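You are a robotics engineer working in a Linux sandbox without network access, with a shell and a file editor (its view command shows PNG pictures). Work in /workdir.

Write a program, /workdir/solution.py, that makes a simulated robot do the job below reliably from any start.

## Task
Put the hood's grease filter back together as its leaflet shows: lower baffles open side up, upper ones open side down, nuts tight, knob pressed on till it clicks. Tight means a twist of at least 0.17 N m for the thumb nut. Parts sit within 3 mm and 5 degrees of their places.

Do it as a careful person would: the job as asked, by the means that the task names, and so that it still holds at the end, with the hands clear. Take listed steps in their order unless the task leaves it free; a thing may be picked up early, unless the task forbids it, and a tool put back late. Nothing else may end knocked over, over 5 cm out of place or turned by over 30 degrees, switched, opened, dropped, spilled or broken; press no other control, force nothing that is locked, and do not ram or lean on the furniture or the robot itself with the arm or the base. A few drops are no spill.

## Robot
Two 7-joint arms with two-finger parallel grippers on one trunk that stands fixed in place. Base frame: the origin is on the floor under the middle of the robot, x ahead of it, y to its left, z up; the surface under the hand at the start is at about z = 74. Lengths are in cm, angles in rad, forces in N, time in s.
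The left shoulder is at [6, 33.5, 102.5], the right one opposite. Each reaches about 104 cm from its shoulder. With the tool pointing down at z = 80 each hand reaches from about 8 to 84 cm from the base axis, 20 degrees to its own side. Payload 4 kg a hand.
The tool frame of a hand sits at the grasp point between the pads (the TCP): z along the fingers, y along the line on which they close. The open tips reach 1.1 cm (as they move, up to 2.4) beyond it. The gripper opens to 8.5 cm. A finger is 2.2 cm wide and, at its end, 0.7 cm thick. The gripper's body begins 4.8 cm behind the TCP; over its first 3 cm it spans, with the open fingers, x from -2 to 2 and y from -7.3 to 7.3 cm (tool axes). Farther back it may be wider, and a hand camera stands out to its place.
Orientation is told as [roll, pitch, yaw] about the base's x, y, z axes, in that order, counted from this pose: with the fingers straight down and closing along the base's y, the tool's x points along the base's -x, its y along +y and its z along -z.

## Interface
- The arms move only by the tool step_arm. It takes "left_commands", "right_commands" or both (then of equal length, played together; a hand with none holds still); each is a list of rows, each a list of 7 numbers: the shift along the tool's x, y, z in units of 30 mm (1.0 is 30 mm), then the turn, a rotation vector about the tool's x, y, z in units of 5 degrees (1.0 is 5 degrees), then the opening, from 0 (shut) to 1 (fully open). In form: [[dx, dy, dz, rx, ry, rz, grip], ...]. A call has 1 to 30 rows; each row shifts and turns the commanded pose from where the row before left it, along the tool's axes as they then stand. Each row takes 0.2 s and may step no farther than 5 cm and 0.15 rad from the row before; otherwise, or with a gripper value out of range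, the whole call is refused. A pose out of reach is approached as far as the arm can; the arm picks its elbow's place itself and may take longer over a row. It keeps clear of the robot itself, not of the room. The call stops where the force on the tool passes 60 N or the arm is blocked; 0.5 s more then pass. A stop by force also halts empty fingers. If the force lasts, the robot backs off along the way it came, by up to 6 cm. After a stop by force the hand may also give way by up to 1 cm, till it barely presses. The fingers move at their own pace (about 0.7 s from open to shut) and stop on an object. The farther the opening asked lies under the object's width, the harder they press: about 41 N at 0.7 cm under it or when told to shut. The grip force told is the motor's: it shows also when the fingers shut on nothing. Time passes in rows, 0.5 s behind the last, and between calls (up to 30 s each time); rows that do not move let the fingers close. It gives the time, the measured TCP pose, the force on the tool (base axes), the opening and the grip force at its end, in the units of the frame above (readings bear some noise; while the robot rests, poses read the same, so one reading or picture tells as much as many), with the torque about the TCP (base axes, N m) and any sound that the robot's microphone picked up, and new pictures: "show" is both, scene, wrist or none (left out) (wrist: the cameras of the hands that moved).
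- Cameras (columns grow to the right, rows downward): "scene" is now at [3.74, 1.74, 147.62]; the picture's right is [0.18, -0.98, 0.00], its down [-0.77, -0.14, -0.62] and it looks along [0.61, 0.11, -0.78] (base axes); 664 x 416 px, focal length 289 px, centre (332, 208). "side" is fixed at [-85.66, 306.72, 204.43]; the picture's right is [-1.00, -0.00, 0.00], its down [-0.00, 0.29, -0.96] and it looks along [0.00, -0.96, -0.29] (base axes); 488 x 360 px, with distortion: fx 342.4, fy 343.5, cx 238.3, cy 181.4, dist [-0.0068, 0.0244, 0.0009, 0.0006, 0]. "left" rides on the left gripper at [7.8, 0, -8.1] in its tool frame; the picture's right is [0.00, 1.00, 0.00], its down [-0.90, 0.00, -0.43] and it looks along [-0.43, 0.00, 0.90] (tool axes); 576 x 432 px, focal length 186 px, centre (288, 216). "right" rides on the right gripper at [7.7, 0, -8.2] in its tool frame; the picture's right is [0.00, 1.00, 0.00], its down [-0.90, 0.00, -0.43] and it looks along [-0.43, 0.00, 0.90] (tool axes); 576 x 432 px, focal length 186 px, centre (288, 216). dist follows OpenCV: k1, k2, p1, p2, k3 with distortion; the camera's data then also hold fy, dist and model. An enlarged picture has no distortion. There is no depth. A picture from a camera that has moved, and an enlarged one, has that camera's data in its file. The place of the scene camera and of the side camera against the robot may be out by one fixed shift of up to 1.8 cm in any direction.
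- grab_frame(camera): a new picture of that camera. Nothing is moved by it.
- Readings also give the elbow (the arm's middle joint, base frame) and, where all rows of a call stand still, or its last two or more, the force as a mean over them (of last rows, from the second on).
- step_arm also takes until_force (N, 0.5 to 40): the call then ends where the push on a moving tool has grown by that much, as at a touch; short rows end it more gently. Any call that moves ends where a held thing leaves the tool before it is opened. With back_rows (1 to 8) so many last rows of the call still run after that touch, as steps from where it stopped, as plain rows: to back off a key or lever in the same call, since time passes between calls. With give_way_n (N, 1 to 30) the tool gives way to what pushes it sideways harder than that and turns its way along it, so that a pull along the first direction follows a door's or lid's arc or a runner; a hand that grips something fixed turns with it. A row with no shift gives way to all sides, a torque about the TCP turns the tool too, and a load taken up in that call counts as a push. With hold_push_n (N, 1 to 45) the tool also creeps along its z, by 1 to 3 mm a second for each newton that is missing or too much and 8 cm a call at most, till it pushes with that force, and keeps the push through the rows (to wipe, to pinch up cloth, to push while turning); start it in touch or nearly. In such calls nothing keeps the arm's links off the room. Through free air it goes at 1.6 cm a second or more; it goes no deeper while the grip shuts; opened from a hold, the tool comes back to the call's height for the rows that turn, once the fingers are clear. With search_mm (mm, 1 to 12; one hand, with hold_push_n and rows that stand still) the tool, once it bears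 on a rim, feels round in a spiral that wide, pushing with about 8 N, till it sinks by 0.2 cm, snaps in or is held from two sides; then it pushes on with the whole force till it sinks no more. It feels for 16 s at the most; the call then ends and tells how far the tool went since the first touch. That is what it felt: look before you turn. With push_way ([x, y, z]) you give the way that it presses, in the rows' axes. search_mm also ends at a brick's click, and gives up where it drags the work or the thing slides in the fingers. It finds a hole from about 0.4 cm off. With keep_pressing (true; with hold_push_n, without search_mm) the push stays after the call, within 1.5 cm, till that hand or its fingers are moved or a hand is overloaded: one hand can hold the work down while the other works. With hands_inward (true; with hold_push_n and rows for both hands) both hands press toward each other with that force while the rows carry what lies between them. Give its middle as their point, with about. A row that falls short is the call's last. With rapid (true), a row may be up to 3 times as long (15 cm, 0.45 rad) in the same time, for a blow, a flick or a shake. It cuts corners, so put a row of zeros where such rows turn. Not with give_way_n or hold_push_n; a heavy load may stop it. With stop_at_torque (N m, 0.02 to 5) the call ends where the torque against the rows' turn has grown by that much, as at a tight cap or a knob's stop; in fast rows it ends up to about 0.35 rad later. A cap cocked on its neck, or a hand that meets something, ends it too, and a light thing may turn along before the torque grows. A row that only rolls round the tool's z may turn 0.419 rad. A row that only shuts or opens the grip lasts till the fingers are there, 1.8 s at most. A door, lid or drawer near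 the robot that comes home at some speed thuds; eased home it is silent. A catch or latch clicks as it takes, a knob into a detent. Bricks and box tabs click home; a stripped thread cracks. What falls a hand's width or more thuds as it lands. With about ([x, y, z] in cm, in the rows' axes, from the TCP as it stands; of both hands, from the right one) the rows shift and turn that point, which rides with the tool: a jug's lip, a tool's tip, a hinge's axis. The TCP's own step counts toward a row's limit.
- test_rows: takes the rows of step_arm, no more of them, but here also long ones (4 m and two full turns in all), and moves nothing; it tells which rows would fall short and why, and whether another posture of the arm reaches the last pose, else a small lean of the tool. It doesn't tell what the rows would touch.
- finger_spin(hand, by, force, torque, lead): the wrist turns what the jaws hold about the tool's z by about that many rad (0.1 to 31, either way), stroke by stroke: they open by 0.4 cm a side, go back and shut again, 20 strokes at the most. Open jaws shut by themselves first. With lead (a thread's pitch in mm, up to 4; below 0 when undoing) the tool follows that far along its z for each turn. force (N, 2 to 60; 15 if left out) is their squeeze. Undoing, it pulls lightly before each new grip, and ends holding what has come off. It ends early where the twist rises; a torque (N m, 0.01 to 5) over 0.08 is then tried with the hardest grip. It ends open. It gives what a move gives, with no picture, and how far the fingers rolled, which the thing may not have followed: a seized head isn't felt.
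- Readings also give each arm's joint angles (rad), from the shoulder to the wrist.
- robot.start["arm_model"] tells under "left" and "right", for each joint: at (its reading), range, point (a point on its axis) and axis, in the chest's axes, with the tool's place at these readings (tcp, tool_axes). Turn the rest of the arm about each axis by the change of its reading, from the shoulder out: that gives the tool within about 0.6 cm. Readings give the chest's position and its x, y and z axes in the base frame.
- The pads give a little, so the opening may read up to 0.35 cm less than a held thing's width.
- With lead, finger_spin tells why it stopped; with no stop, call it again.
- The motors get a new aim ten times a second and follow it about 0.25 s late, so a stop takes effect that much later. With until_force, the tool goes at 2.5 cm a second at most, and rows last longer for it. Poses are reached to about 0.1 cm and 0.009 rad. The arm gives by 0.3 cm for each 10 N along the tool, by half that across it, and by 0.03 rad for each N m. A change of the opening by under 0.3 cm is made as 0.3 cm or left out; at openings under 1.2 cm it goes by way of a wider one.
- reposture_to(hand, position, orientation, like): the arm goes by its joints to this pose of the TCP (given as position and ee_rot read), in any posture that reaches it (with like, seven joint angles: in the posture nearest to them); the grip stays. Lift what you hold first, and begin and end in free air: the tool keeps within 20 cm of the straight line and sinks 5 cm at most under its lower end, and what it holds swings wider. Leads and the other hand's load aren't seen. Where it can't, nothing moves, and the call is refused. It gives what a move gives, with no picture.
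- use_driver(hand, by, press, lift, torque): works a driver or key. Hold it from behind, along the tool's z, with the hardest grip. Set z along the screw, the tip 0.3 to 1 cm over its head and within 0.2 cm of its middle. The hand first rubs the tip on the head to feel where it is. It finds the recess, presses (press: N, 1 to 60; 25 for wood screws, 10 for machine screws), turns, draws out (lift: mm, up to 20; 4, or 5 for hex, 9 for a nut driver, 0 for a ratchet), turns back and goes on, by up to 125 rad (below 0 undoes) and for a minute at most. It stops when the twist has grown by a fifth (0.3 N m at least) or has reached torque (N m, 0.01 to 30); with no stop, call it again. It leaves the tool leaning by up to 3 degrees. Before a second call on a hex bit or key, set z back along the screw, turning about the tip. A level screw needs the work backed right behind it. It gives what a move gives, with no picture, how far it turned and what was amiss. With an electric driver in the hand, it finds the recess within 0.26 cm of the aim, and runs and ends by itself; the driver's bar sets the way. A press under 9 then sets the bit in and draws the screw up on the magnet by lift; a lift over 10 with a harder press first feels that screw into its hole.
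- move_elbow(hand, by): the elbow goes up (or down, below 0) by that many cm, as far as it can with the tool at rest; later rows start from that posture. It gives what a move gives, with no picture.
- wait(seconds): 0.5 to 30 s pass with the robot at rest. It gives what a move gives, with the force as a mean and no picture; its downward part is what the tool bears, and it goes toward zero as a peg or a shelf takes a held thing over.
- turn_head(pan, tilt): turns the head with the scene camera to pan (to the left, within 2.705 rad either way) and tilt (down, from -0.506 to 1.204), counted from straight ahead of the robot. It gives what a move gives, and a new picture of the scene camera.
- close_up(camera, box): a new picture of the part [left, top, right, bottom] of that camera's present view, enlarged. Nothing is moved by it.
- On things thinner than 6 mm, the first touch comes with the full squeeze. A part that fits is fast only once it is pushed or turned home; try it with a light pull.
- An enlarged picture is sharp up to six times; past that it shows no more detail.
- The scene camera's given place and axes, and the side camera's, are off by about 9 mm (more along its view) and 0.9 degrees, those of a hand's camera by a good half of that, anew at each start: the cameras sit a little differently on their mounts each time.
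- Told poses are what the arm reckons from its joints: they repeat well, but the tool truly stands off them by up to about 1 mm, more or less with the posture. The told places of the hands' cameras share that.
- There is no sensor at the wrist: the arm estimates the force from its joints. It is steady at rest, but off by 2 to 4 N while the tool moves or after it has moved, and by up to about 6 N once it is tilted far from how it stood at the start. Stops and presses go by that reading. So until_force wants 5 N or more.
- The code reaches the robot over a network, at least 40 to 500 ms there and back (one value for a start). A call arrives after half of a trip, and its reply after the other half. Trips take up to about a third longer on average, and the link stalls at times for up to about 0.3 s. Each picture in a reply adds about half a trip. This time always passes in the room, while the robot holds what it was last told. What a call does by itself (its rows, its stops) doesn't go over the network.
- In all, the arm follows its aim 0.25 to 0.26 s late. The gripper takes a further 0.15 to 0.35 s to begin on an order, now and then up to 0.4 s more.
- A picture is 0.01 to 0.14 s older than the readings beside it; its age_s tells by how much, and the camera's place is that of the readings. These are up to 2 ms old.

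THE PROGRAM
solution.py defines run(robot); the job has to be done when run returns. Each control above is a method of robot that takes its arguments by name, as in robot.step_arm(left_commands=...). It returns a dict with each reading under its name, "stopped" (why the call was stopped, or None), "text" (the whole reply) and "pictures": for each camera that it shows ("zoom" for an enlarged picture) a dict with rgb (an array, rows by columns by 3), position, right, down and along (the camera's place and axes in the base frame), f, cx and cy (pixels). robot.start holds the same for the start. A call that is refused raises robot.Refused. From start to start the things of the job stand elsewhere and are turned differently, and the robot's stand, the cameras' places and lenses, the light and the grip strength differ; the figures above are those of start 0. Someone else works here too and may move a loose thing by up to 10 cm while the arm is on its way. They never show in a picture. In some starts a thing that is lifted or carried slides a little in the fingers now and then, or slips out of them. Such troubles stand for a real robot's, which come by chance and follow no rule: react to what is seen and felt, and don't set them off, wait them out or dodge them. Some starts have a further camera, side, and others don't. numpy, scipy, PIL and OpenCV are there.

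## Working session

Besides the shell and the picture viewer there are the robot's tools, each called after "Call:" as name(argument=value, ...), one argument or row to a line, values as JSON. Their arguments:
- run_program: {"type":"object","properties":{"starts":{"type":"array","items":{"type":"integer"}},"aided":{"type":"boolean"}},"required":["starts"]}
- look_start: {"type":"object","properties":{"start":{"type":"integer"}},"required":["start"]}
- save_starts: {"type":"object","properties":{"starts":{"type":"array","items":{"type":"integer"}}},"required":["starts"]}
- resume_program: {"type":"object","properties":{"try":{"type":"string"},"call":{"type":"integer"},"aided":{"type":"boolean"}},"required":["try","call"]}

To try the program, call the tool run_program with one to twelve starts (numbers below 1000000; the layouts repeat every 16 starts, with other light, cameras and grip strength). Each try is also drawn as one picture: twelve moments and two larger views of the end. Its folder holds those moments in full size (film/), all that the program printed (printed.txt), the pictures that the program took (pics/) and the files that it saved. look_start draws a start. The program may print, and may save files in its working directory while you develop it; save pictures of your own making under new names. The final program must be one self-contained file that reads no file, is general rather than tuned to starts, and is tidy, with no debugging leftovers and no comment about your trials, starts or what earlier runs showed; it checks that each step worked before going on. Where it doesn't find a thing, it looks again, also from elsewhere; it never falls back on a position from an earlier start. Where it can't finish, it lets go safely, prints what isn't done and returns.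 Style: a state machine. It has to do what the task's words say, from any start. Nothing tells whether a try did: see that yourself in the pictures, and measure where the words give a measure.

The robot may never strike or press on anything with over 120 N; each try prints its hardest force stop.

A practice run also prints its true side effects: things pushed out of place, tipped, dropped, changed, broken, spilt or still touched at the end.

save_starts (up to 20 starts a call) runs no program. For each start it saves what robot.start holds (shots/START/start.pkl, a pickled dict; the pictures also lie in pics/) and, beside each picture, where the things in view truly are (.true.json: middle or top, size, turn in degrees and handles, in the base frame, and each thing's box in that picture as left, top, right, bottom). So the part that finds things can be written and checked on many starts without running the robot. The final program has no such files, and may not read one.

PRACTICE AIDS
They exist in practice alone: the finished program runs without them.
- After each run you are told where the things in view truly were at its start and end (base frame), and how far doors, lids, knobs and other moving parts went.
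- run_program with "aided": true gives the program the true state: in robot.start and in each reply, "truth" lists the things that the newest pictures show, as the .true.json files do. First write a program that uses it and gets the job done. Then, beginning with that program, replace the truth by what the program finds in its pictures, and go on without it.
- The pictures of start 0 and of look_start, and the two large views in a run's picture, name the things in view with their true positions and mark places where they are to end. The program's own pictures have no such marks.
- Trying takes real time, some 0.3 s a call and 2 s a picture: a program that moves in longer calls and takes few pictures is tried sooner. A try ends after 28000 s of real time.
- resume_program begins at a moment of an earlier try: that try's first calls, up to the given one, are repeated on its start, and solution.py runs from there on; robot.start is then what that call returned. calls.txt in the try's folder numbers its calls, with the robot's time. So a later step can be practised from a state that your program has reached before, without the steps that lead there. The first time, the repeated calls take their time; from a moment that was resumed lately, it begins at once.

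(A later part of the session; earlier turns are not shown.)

```bash
cd /workdir; for f in build.py hooks.py inject.py lib.py notes.py sub.py tr.sh show.py stats.py falls.py w4.py w5.py; do echo "=== $f"; cat dev/$f; done; ls runs | tail -30
```

```text
=== build.py
import sys,glob
parts=sorted(glob.glob('/workdir/src/*.py'))
a=sys.argv[1:]
if a and a[0]=='clean': text=''.join(open(f).read() for f in parts)
else:
    text=''.join(open(f).read() for f in parts)+''.join('\n\n'+open(f).read() for f in a)+open('/workdir/dev/hooks.py').read()
compile(text,'solution.py','exec'); open('/workdir/solution.py','w').write(text); print(len(text.split('\n')),'lines')
=== hooks.py


# ---- development hooks
import pickle as _pickle, time as _time, traceback as _tb
_OUT = open('trace.txt', 'w'); _print = print
def print(*a, **k):
    _print(*a, file=_OUT, flush=True)
    if a and str(a[0]).startswith(('CRASH', 'real', 'Done', 'Not done')): _print(*[str(x)[:160] if not str(a[0]).startswith('CRASH') else x for x in a])
_LOG = dict(views=[], fits=[], notes=[])
def _name(shape):
    return next((k for k, v in globals().items() if v is shape), '?')
def _six(T): return np.round(np.r_[T[:3, 3], turn_vector(T)], 3).tolist()
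_look = Arm.look
def _look2(self, *a, **k):
    v = _look(self, *a, **k); v.id = len(_LOG['views'])
    _LOG['views'].append(dict(png=cv2.imencode('.png', v.rgb)[1], told=v.told, fix=self.mount_error.copy(), f=v.focal, c=v.centre + .5, tool=self.tool,
        width=self.width, hand=self.name, clock=self.reply['clock'], call=_REC.n, truth=_REC.truth))
    v.e = _LOG['views'][-1]
    return v
Arm.look = _look2
_fit = fit; _QUIET = []
def fit(thing, views, spread, others, *a, **k):
    view = views[0]
    others = [o for o in others if o is not thing]
    r, q = _fit(thing, views, spread, others, *a, **k)
    _LOG['fits'].append(dict(view=getattr(view, 'id', None), views=[v.id for v in views], camera=view.camera.copy(), shape=_name(thing.shape), prior=thing.pose.copy(), spread=list(spread), others=[(_name(o.shape), o.pose.copy()) for o in others], result=r.pose.copy(), q=q))
    if not _QUIET: print(f"    fit#{len(_LOG['fits'])-1} v{getattr(view,'id',None)} {_name(thing.shape)} q={q:.2f} at {_six(r.pose)} d={_six(inv(thing.pose) @ r.pose)}")
    return r, q
class _Rec:
    def __init__(s, r): s.r = r; s.start = r.start; s.Refused = r.Refused; s.n = 0; s.truth = None
    def __getattr__(s, name):
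        def call(**k):
            rep = (globals().get('_inject') or (lambda r, name, k: getattr(r, name)(**k)))(s.r, name, k); s.n += 1
            if 'truth' in rep: s.truth = rep['truth']
            if name in ('grab_frame', 'close_up'): return rep
            if name == 'test_rows': print(f'  [{s.n}] test', rep['text'][:300].replace('\n', ' | ')); return rep
            h = k.get('hand') or ('left' if 'left_commands' in k else 'right')
            opts = {a: b for a, b in k.items() if not a.endswith('commands') and a != 'hand'}
            extra = [l for l in rep['text'].split('\n') if not l.startswith(('left_', 'right_', 'chest', 'head', 'clock', 'left joints', 'right joints'))]
            print(f"  [{s.n}] t={rep['clock']} {h[0]} {name[:6]} n={len(k.get(h + '_commands', []))} {opts or ''} p={rep[h + '_position']} r={rep[h + '_ee_rot']} F={rep[h + '_contact_force']} w={rep[h + '_gripper_width']} g={rep[h + '_grip_force']} ey={rep[h + '_elbow'][1]} j7={rep[h + '_joint angles'][6]}", ' | '.join(extra))
            return rep
        return call
_init = Job.__init__
def _init2(self, robot):
    global _JOB
    _JOB = self; _init(self, robot)
Job.__init__ = _init2
def _pack(t): return (_name(t.shape), t.pose.copy(), None if _name(t.shape) != '?' else (t.shape.boxes.copy(), t.shape.rods.copy()))
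_ff = find_fallen
def find_fallen(part, views, ground, *a, **k):
    _QUIET.append(1); t = _time.process_time()
    try: seen, q = _ff(part, views, ground, *a, **k)
    finally: _QUIET.pop()
    truth = [e for e in (views[-1].e['truth'] or []) if e['name'] in NAMES[part.shape]]
    near = min(truth, key=lambda e: norm(e['centre'] - seen.middle), default=None)
    _LOG['notes'].append(dict(part=_pack(part), views=[v.id for v in views], ground=[_pack(g) for g in ground], seen=_pack(seen), q=q, truth=near))
    print(f"fallen#{len(_LOG['notes'])-1} v{views[0].id} {_name(part.shape)} from {part.middle.round(1)} -> {_name(seen.shape)} q={q:.2f} mid {seen.middle.round(1)} tilt {np.degrees(tilt_of(seen.pose)):.0f} | truth", near and (near['centre'], near['tilt']), f'cpu {_time.process_time() - t:.0f}')
    return seen, q
_run = run
def run(robot):
    global _REC
    _REC = _Rec(robot); t = _time.time()
    try: _run(_REC)
    except Exception: print('CRASH', _tb.format_exc())
    finally:
        _pickle.dump(_LOG, open('log.pkl', 'wb')); print('real time', round(_time.time() - t), 'troubles', _JOB.troubles, 'cpu', round(_time.process_time()))
=== inject.py
# practice: drops parts on purpose near the frame, and skips the spinning
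_RND = np.random.default_rng(); _ARMED = dict(part=None, rows=None)
def _inject(r, name, k):
    job = globals().get('_JOB')
    if name != 'step_arm' or job is None or job.hold is None or not job.seat or job.arm.opening > 0:
        if job is not None and job.hold is None: _ARMED['part'] = None
        return getattr(r, name)(**k)
    if _ARMED['part'] is None:
        _ARMED['part'] = job.part
        far = max(norm(job.part.position[:2] - job.target[:2, 3]), 1)
        inside = 16 if not job.part.shape.round else 14
        first = 5 + max(far - inside - norm(job.target[:2, 3] - job.frame.position[:2]), 0) / 2.5
        last = 5 + far / 2.5 + (10 if not job.part.shape.round else 18)
        _ARMED['rows'] = int(_RND.uniform(first, last)) if _RND.random() < _P_DROP[job.part.shape.round] else None
    key = job.arm.name + '_commands'; rows = k[key]
    if _ARMED['rows'] is None: return r.step_arm(**k)
    if _ARMED['rows'] >= len(rows):
        _ARMED['rows'] -= len(rows); return r.step_arm(**k)
    j = max(_ARMED['rows'] - 1, 0); _ARMED['rows'] = None
    g = (max(job.arm.width + 0.6, 1.3)) / FULL_OPENING
    tail = (rows[j:j + 3] + [[0.] * 7] * 3)[:3]
    r.step_arm(**{key: (rows[:j] + [[*row[:6], g] for row in tail])[-30:]})
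    rep = r.step_arm(**{key: [[0, 0, -0.01, 0, 0, 0, 0]]}) if tips_of(job.arm.aim)[2] > 0 else None
    rep['stopped'] = 'INJECTED: the held thing left the tool'
    return rep
_P_DROP = {False: 0.4, True: 0.55}
def _tighten(self):
    self.arm.set_opening(2 * NUT.half_width + 1.3); self.seat.done = True
    return self.choose
_tighten.__name__ = 'tighten'; Job.tighten = _tighten
=== lib.py
import sys, glob, pickle, types, os
sys.path.insert(0,'/workdir/dev')
from mont import mont
import numpy as np, cv2
np.set_printoptions(precision=3,suppress=True,linewidth=170)
def source(): return ''.join(open(f).read() for f in sorted(glob.glob('/workdir/src/*.py')))
def module():
    m=types.ModuleType('sol'); sys.modules['sol']=m
    open('/tmp/sol_src.py','w').write(source())
    exec(compile(source(),'/tmp/sol_src.py','exec'),m.__dict__); return m
S=module()
from scipy.spatial.transform import Rotation as Rot
def tool(last,h): return S.pose(last[h+'_position'],Rot.from_euler('xyz',last[h+'_ee_rot']).as_matrix()@np.diag([-1.,1,-1]))
def old(run,fix=np.zeros(6)):
    out=[]
    for e in pickle.load(open(f'/workdir/runs/{run}_start3/log.pkl','rb')):
        h=e['hand']; v=S.View(e['pic'],S.nudge(np.array(fix)),S.Thing(S.gripper_shape(e['last'][h+'_gripper_width']),tool(e['last'],h))); v.e=e; out.append(v)
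    return out
def draw(v,things,others=(),k=1.5,cols=((255,0,0),(0,255,255),(255,255,0),(255,0,255))):
    im=cv2.resize(v.rgb,None,fx=k,fy=k,interpolation=cv2.INTER_CUBIC)
    for j,t in enumerate(things):
        oth=[o for o in list(others)+list(things) if o is not t]
        if t is v.gripper: P=t.points()
        else: P=S.placed(t.pose,v.visible_edges(t,oth)[0])
        for q in v.project(P):
            if abs(q).max()<5000: cv2.circle(im,tuple(np.round(((q+.5)*k-.5)*16).astype(int).tolist()),13,cols[j%len(cols)],-1,cv2.LINE_AA,4)
    return im
def six(T): return np.r_[T[:3,3],S.turn_vector(T)]
def load(run):
    d=glob.glob(f'/workdir/runs/{run}')[0]; L=pickle.load(open(d+'/log.pkl','rb')); vs=[]
    for i,e in enumerate(L['views']):
        T=e['told']; v=S.View(dict(rgb=cv2.imdecode(e['png'],1),position=T[:3,3],right=T[:3,0],down=T[:3,1],along=T[:3,2],f=e['f'],cx=e['c'][0],cy=e['c'][1]),e['fix'],S.Thing(S.gripper_shape(e['width']),e['tool'])); v.e=e; v.id=i; vs.append(v)
    return vs,L['fits']
def thing(name,T): return S.Thing(getattr(S,name),T) if hasattr(S,name) else None
=== notes.py
from lib import *
def unpack(p):
    name,T,geo=p
    return S.Thing(getattr(S,name) if geo is None else S.Shape(geo[0].reshape(-1,6),[tuple(r) for r in geo[1]]),T)
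def cases(*runs):
    for pat in runs:
      for d in sorted(glob.glob(f'/workdir/runs/{pat}')):
        run=os.path.basename(d); L=pickle.load(open(d+'/log.pkl','rb'))
        for i,n in enumerate(L['notes']):
            vs=[]
            for k in n['views']:
                e=L['views'][k]; T=e['told']
                v=S.View(dict(rgb=cv2.imdecode(e['png'],1),position=T[:3,3],right=T[:3,0],down=T[:3,1],along=T[:3,2],f=e['f'],cx=e['c'][0],cy=e['c'][1]),e['fix'],S.Thing(S.gripper_shape(round(e['width'],1)),e['tool'])); v.e=e; v.id=k; vs.append(v)
            yield types.SimpleNamespace(run=run,i=i,part=unpack(n['part']),views=vs,ground=[unpack(g) for g in n['ground']],seen=unpack(n['seen']),q=n['q'],truth=n['truth'],note=n)
def name(s): return next(k for k in('LOWER','UPPER','BAR','NUT','KNOB') if getattr(S,k) is s)
=== sub.py
def sub(p, *pairs):
    p='/workdir/src/'+p if '/' not in p else p
    s=open(p).read()
    for a,b in pairs:
        assert s.count(a)==1,(p,a,s.count(a))
        s=s.replace(a,b)
    open(p,'w').write(s)
def between(p,a,b,new):
    p='/workdir/src/'+p if '/' not in p else p
    s=open(p).read(); i=s.index(a); j=s.index(b,i) if b else len(s)
    open(p,'w').write(s[:i]+new+s[j:])
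=== tr.sh
#!/bin/bash
# compact trace: tr.sh RUN FROM TO
sed -n "${2:-1},${3:-9999}p" runs/$1/trace.txt | sed -E 's/ step_a//; s/\| ?stopped: .*//; s/the commanded pose.*//; s/stopped in row ([0-9]+) \([a-z ]+\): the force on the tool changed by as much as was asked; /TOUCH\1/; s/ ey=[-0-9.]+ j7=[-0-9.]+//; s/, /,/g; s/until_force/uf/; s/ g=0\.[0-9]//; s/(-?)0\.0([],])/0\2/g' | cut -c1-${W:-170}
=== show.py
# show.py RUN k FIT...   : overlays of logged fits
from lib import *
run=sys.argv[1]; k=float(sys.argv[2]); V,F=load(run); ims=[]
for a in sys.argv[3:]:
    if a[0]=='v': ims.append(cv2.resize(V[int(a[1:])].rgb,None,fx=k,fy=k,interpolation=cv2.INTER_CUBIC)); continue
    f=F[int(a)]; v=V[f['view']]; v.camera=f['camera']
    oth=[t for t in (thing(n,T) for n,T in f['others']) if t]
    im=draw(v,[thing(f['shape'],f['result'])],oth,k=k); cv2.putText(im,f"#{a} v{f['view']} {f['shape']} {f['q']:.2f}",(5,18),0,.6,(0,255,0),2); ims.append(im)
mont(ims,'/workdir/pics/a.png',max(1,int(1750/(576*k))),1)
=== stats.py
# stats.py RUNGLOB : spreads of the readings that the checks go by
import sys,glob,re,numpy as np
np.set_printoptions(precision=2,suppress=True,linewidth=200)
for f in sorted(glob.glob(f'/workdir/runs/{sys.argv[1]}/trace.txt')):
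    L=open(f).read().split('\n'); st=None; slides=[]; H=[]; ST=[]; OS=[]; Q={}
    for i,l in enumerate(L):
        if l.startswith('state'): st=l.split()[1]
        m=re.match(r'\s+fit#(\d+) v\S+ (\w+) q=(\S+) at (\[.*?\]) d=(\[.*\])',l)
        if m and st in('insert','start_thread','set_on_stud','set_down','check_seat','check_nut','press_knob'):
            d=np.array(eval(m[5])); Q.setdefault((m[2]=='FRAME',),[]).append(float(m[3]))
            if m[2]!='FRAME' and st in('insert','start_thread','set_on_stud','set_down') and (abs(d[:3]).max()>.2 or abs(d[3:]).max()>.03): slides.append((i+1,m[2],m[3],d))
        if l.startswith('height'): H.append(float(l.split()[1]))
        if l.startswith('stray'): ST.append(float(l.split()[1]))
        if l.startswith('over seat'): OS.append(float(l.split(']')[0].replace('[',' ').split()[-1]))
    print(f.split('/')[-2],'minq',{k[0]:min(v) for k,v in Q.items()}); print('  height',np.array(H)); print('  stray',np.array(ST)); print('  over',np.array(OS))
    for s in slides: print('  slide',*s)
=== falls.py
# falls.py RUN... : the first stereo pair after each drop, with the truth
from lib import *
import re
def drops(run):
    d=glob.glob(f'/workdir/runs/{run}')[0]
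    lines=open(d+'/trace.txt').read().split('\n'); out=[]
    for i,l in enumerate(lines):
        if l.startswith('Trouble') and 'held thing left' in l:
            g=[x for x in lines[:i] if x.startswith('grip')][-1]
            c=[x for x in lines[:i] if x.startswith('  [')][-1]
            out.append((int(re.match(r'  \[(\d+)\]',c).group(1)),' '.join(g.split()[1:3]),'INJ' in l, c.split('p=')[1].split(' r=')[0]))
    return out
if __name__=='__main__':
  for run in sys.argv[1:]:
    L=pickle.load(open(glob.glob(f'/workdir/runs/{run}')[0]+'/log.pkl','rb')); V=L['views']
    for call,name,inj,p in drops(run):
        before={}
        for v in V:
            if v['call']<=call:
                last=v
        after=[v for v in V if v['call']>call][:5]
        odd={}
        for v in after:
            for e in v['truth'] or []:
                if e['name'] in name and 3<e['tilt']<177: odd[tuple(e['centre'])]=e['tilt']
        print(run[4:],call,name,'inj' if inj else 'REAL',p,odd)
=== w4.py
from notes import *
import time, itertools, copy
from numpy.linalg import inv,norm
from sol import *
from w2 import rays, seeds, accounted
P=dict(nseg=40,ns=20000,npnt=120,nfit=6,base=0.6,cb=0.3,wd=1.0,cs=2.0)
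for a in sys.argv[1:]:
    if '=' in a: k,v=a.split('='); P[k]=eval(v)
def segments(view):
    grey=np.uint8(np.clip(view.image.mean(axis=2),0,255))
    segs=cv2.createLineSegmentDetector(cv2.LSD_REFINE_STD,1.0,0.6,1.0).detect(grey)[0].reshape(-1,2,2)
    return segs[norm(segs[:,0]-segs[:,1],axis=1)>20]
def lines3d(views):
    R=[rays(v,segments(v)) for v in views]; out=[]
    for a,b in ((0,1),(1,0)):
        ea,eb=views[a].camera[:3,3],views[b].camera[:3,3]
        n=np.cross(R[b][:,0],R[b][:,1])
        ends=ea+R[a][:,None]*(((eb-ea)@n.T)[None,:,None]/np.einsum('aej,bj->abe',R[a],n))[...,None]
        w0=(np.cross(ends-eb,R[b][None,:,None,0])*n[None,:,None]).sum(-1); w1=(np.cross(R[b][None,:,None,1],ends-eb)*n[None,:,None]).sum(-1)
        d=ends[:,:,1]-ends[:,:,0]; L=norm(d,axis=2)
        ok=(w0<0).any(2)&(w1<0).any(2)&(abs(ends[...,2]-77.6)<4).all(2)&(L>2.5)&(L<26)&(abs(d[...,2])<0.35*L)
        out.append(ends[ok])
    return np.concatenate(out)
def known_edges(view,known):
    pts=[];h=[]
    for t in known:
        p,tg=view.visible_edges(t,[o for o in known if o is not t])
        if len(p): pts.append(placed(t.pose,p)); h.append(view.misses(t.pose[None],p,tg)[0]<2.1)
    return np.concatenate(pts),np.concatenate(h)
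def score(shape,T,views,rnd,K):
    k=rnd.permutation(len(shape.points))[:P['npnt']]; Pt,G=shape.points[k],shape.tangents[k]
    ang=np.arange(24)*np.pi/12
    vis=np.array([~shape.hides(Pt,20*np.array([0.2,np.cos(a),np.sin(a)])) for a in ang])
    s=0
    spine=np.array([(x,0,shape.height/2,1) for x in np.linspace(-1,1,12)*(shape.half_length-0.8)])
    sp=np.einsum('nij,pj->npi',T,spine)[...,:3]
    for v,(kp,kh) in zip(views,K):
        eye=np.einsum('nij,ni->nj',T[:,:3,:3],v.camera[:3,3]-T[:,:3,3])
        b=np.rint(np.arctan2(eye[:,2],eye[:,1])*12/np.pi).astype(int)%24
        m=v.misses(T,Pt,G)
        s=s+(vis[b]*(1/(1+(m/P['cs'])**2)-P['cb'])).sum(axis=1)*len(shape.points)/len(Pt)
        D=np.zeros(v.size[::-1],np.float32); px=np.rint(v.project(kp)).astype(int); np.add.at(D,(px[:,1],px[:,0]),P['base']-kh)
        sc=v.focal/20; D=cv2.GaussianBlur(D,(0,0),0.6*shape.half_width*sc)*sc**2*4*shape.half_length*shape.half_width
        px=np.clip(np.rint(v.project(sp)),0,v.size-1).astype(int)
        s=s+P['wd']*D[px[...,1],px[...,0]].mean(axis=1)
    return s
def gain(thing,views,known,K):
    g=0
    for v,(kp,kh) in zip(views,K):
        p,t=v.visible_edges(thing,known)
        if len(p): g+=((v.misses(thing.pose[None],p,t)[0]<1.5)-P['base']).sum()
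        g-=(kh[~v.sees(kp,[thing])]-P['base']).sum()
    return g
def wide(part,views,ground,truth=None):
    known=ground[1:]; rnd=np.random.default_rng(0)
    fr=next(t for t in known if t.shape is FRAME); i=known.index(fr)
    new,_=fit(fr,views,(0.2,0.2,0.05,0.002,0.002,0.01),known); d=new.pose@inv(fr.pose)
    for t in known[i:]:
        if t is fr or (abs(placed(inv(new.pose),t.position))<[10,12.7,9]).all(): t.pose=d@t.pose
    K=[known_edges(v,known) for v in views]
    lines=lines3d(views); res=[]; info=''
    lines=lines[norm(lines.mean(axis=1)-part.middle,axis=1)<18]
    for shape in kinds_of(part.shape):
        T=seeds(shape,lines,P['ns'],rnd); sc=score(shape,T,views,rnd,K); kept=[]; order=np.argsort(-sc)
        if truth is not None and truth.shape is shape:
            near=[r for r,i in enumerate(order) if norm(T[i][:3,3]-truth.position)<1.2 and Thing(shape,T[i]).stray(truth.pose)<0.9]; info=f'near {len(near)} best rank {near[:2]}'
        for i in order[:1500]:
            t=Thing(shape,T[i])
            if all(t.stray(k.pose)>1.0 for k in kept):
                kept.append(t)
                if len(kept)==P['nfit']: break
        for r,t in enumerate(kept):
            seen,q=fit(t,views,(0.4,0.15,0.15,0.1,0.012,0.012),known)
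            res.append((gain(seen,views,known,K),q,seen,r,min(o.distance(seen.points()).min() for o in ground)))
    res.sort(key=lambda r:-r[0])
    return res,f'{len(lines)} {info}'
if __name__=='__main__':
  for c in cases(*[a for a in sys.argv[1:] if '=' not in a]):
    if c.part.shape.round or (c.run[-1]=='0' and c.i in (1,2,3,5,7)): continue
    tr=c.truth; good=c.seen if tr and norm(c.seen.middle-tr['centre'])<0.3 and c.q>0.7 else None
    t=time.time(); res,nl=wide(c.part,c.views,c.ground,good)
    g,q,s,r,gap=res[0]; nxt=next(x for x in res if x[2].shape is not s.shape or s.stray(x[2].pose)>0.5)
    print(c.run[4:],c.i,'OK ' if tr and norm(s.middle-tr['centre'])<0.35 else 'BAD',tr['tilt'],f'| g={g:.0f} q={q:.2f} {name(s.shape)} {s.middle.round(1)} tilt {np.degrees(tilt_of(s.pose)):.0f} rank {r} gap {gap:.2f} | next {nxt[0]:.0f} {nxt[1]:.2f} |',nl,f'{time.time()-t:.0f}s')
=== w5.py
from notes import *
import time, itertools, copy, w4
from numpy.linalg import inv,norm
from sol import *
from w4 import known_edges, gain
def masks(view,tint):
    c=log_colour(cv2.GaussianBlur(view.rgb,(0,0),0.7))-[*tint,0]; c[...,2]-=np.median(c[...,2])
    nearest=norm(c[...,None,:2]-np.array(list(Plan.TINTS.values())),axis=3).argmin(axis=2)
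    return {'brass':nearest==3,'black':(c[...,2]<-0.7)&(c[...,1]>0.05)}
def tint_of(run,hand):
    V,F=load(run); v=[v for v in V if v.e['hand']==hand][1]
    f=[f for f in F if f['shape']=='FRAME' and f['view']==v.id][0]; v.camera=f['camera']
    return wood_tint(Thing(FRAME,f['result']),v)
def spot(part,views,known,tint):
    g=np.mgrid[-14:14:0.25,-14:14:0.25,74.4:81.6:0.25].reshape(3,-1).T+part.middle*[1,1,0]
    sc=1; ms=[]
    for v in views:
        m=np.uint8(masks(v,tint)['brass' if part.shape is NUT else 'black'])
        for t in known:
            if t.shape in ((NUT,) if part.shape is NUT else (BAR,)): cv2.fillConvexPoly(m,cv2.convexHull(np.int32(v.project(t.points()))),0)
        ms.append(m); m=np.float32(m); s=v.scale(part)
        b=cv2.GaussianBlur(m,(0,0),0.7*s)-0.7*cv2.GaussianBlur(m,(0,0),2*s)
        px=np.clip(np.rint(v.project(g)),0,v.size-1).astype(int)
        sc=sc*np.maximum(b[px[:,1],px[:,0]],0)
    best=np.argsort(-sc)[:2000]
    for v in views: best=best[v.sees(g[best])]
    return g[best[0]],sc[best[0]]**.5,ms
if __name__=='__main__':
  ims=[]; T={}
  for c in cases(*sys.argv[1:]):
    if not c.part.shape.round: continue
    h=c.views[0].e['hand']; tint=T.setdefault((c.run,h),None)
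    if tint is None: tint=T[c.run,h]=tint_of(c.run,h)
    t=time.time(); known=c.ground[1:]
    mid,s,ms=spot(c.part,c.views,known,tint); sh=c.part.shape
    K=[known_edges(v,known) for v in c.views]; res=[]
    near=[k for k in known if k.distance([mid])[0]<5]
    for tilt in np.linspace(0,np.pi,7):
      for b in np.linspace(0,2*np.pi,int(1+9*np.sin(tilt)),endpoint=False):
        th=Thing(sh,pose(mid,turn(turn(b*UP)[:,0]*tilt))@pose([0,0,-sh.height/2]))
        seen,q=fit(th,c.views,(0.25,0.25,0.25,0.2,0.2,0),near); res.append((gain(seen,c.views,near,K),q,seen,min(o.distance(seen.points()).min() for o in c.ground)))
    res.sort(key=lambda r:-r[0])
    print(c.i,name(sh),'spot',mid.round(1),round(s,2),'truth',c.truth and (c.truth['centre'],c.truth['tilt']),f'{time.time()-t:.0f}s')
    for g,q,s_,gap in res[:4]: print(f'    g={g:.0f} q={q:.2f}',s_.middle.round(1),s_.pose[:3,2].round(2),round(gap,2))
    for v in c.views:
        im=draw(v,[res[0][2]],known,k=3); p=(v.project(mid[None])[0]*3).astype(int); im=np.pad(im,((200,200),(200,200),(0,0)))
        ims.append(im[p[1]+100:p[1]+300,p[0]+100:p[0]+300])
  mont(ims,'/workdir/pics/a.png',8,1)
006_start3
007_start3
008_start3
009_start3
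010_start0
010_start10
010_start11
010_start2
010_start4
010_start6
010_start7
010_start8
011_start3
012_start3
013_start0
013_start8
014_start1
014_start12
014_start14
014_start26
014_start5
014_start9
015_start0
015_start11
015_start2
015_start3
015_start4
015_start6
015_start7
015_start8
```

View /workdir/start0/pics/000_scene.png

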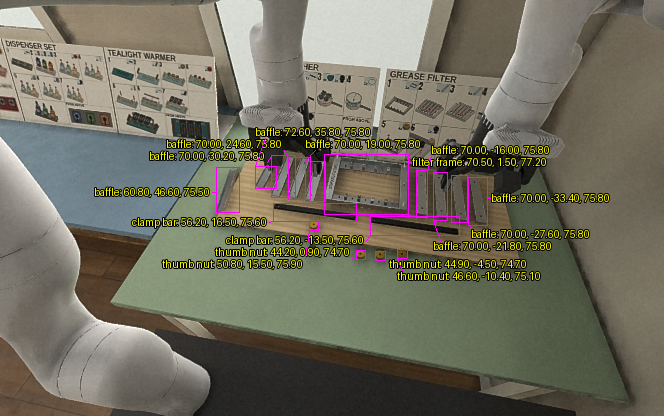

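```bash
cd /workdir; for s in 0 2 3 4 6 7 8 11; do echo "== $s"; grep -c "^state" runs/015_start$s/trace.txt; grep "^Trouble" runs/015_start$s/trace.txt | cut -c1-90 | sort | uniq -c | sort -rn | head -8; done; ls runs/014_start1 | head -20; ls shots | head -30
```

```text
== 0
191
     25 Trouble: stopped in row 3 (right hand): the arm was blocked (upper arm on something outsid
     17 Trouble: the right arm fell short of its aim
      6 Trouble: INJECTED: the held thing left the tool
      4 Trouble: the lower baffle is not where it was
      3 Trouble: the lower baffle does not go into its seat
      2 Trouble: stopped in row 4 (right hand): the arm was blocked (upper arm on something outsid
      2 Trouble: stopped in row 2 (right hand): the arm was blocked (upper arm on something outsid
      1 Trouble: the fingers hold 0.0 cm, not 2.5 cm
== 2
484
     33 Trouble: stopped in row 3 (right hand): the arm was blocked (upper arm on something outsid
     22 Trouble: the right arm fell short of its aim
      7 Trouble: INJECTED: the held thing left the tool
      2 Trouble: stopped in row 4 (right hand): the arm was blocked (upper arm on something outsid
      1 Trouble: stopped in row 9 (right hand): the arm was blocked (upper arm on something outsid
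      1 Trouble: stopped in row 5 (left hand): the held thing left the tool; the commanded pose is
      1 Trouble: stopped in row 13 (left hand): the held thing left the tool; the commanded pose i
== 3
157
     25 Trouble: no upper baffle was found
      3 Trouble: INJECTED: the held thing left the tool
      1 Trouble: the lower baffle is not where it was
      1 Trouble: stopped in row 5 (right hand): the held thing left the tool; the commanded pose i
      1 Trouble: stopped in row 5 (left hand): the held thing left the tool; the commanded pose is
== 4
143
     24 Trouble: no lower baffle was found
      3 Trouble: the fingers met something on their way down
      2 Trouble: INJECTED: the held thing left the tool
      1 Trouble: stopped in row 9 (left hand): the held thing left the tool; the commanded pose is
      1 Trouble: stopped in row 3 (left hand): the held thing left the tool; the commanded pose is
== 6
124
     25 Trouble: the left arm fell short of its aim
      5 Trouble: INJECTED: the held thing left the tool
      1 Trouble: no upper baffle was found
== 7
136
     22 Trouble: the left arm fell short of its aim
      9 Trouble: INJECTED: the held thing left the tool
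== 8
198
     20 Trouble: the right arm fell short of its aim
     16 Trouble: stopped in row 3 (right hand): the arm was blocked (upper arm on something outsid
     10 Trouble: INJECTED: the held thing left the tool
      3 Trouble: stopped in row 2 (right hand): the arm was blocked (upper arm on something outsid
      1 Trouble: the lower baffle has moved
      1 Trouble: stopped in row 11 (right hand): the arm was blocked (upper arm on something outsi
== 11
115
     27 Trouble: the left arm fell short of its aim
      4 Trouble: INJECTED: the held thing left the tool
calls.txt
film
film.png
log.pkl
pics
printed.txt
solution.py
trace.txt
0
1
10
11
12
13
14
15
2
3
4
5
6
7
8
9
```

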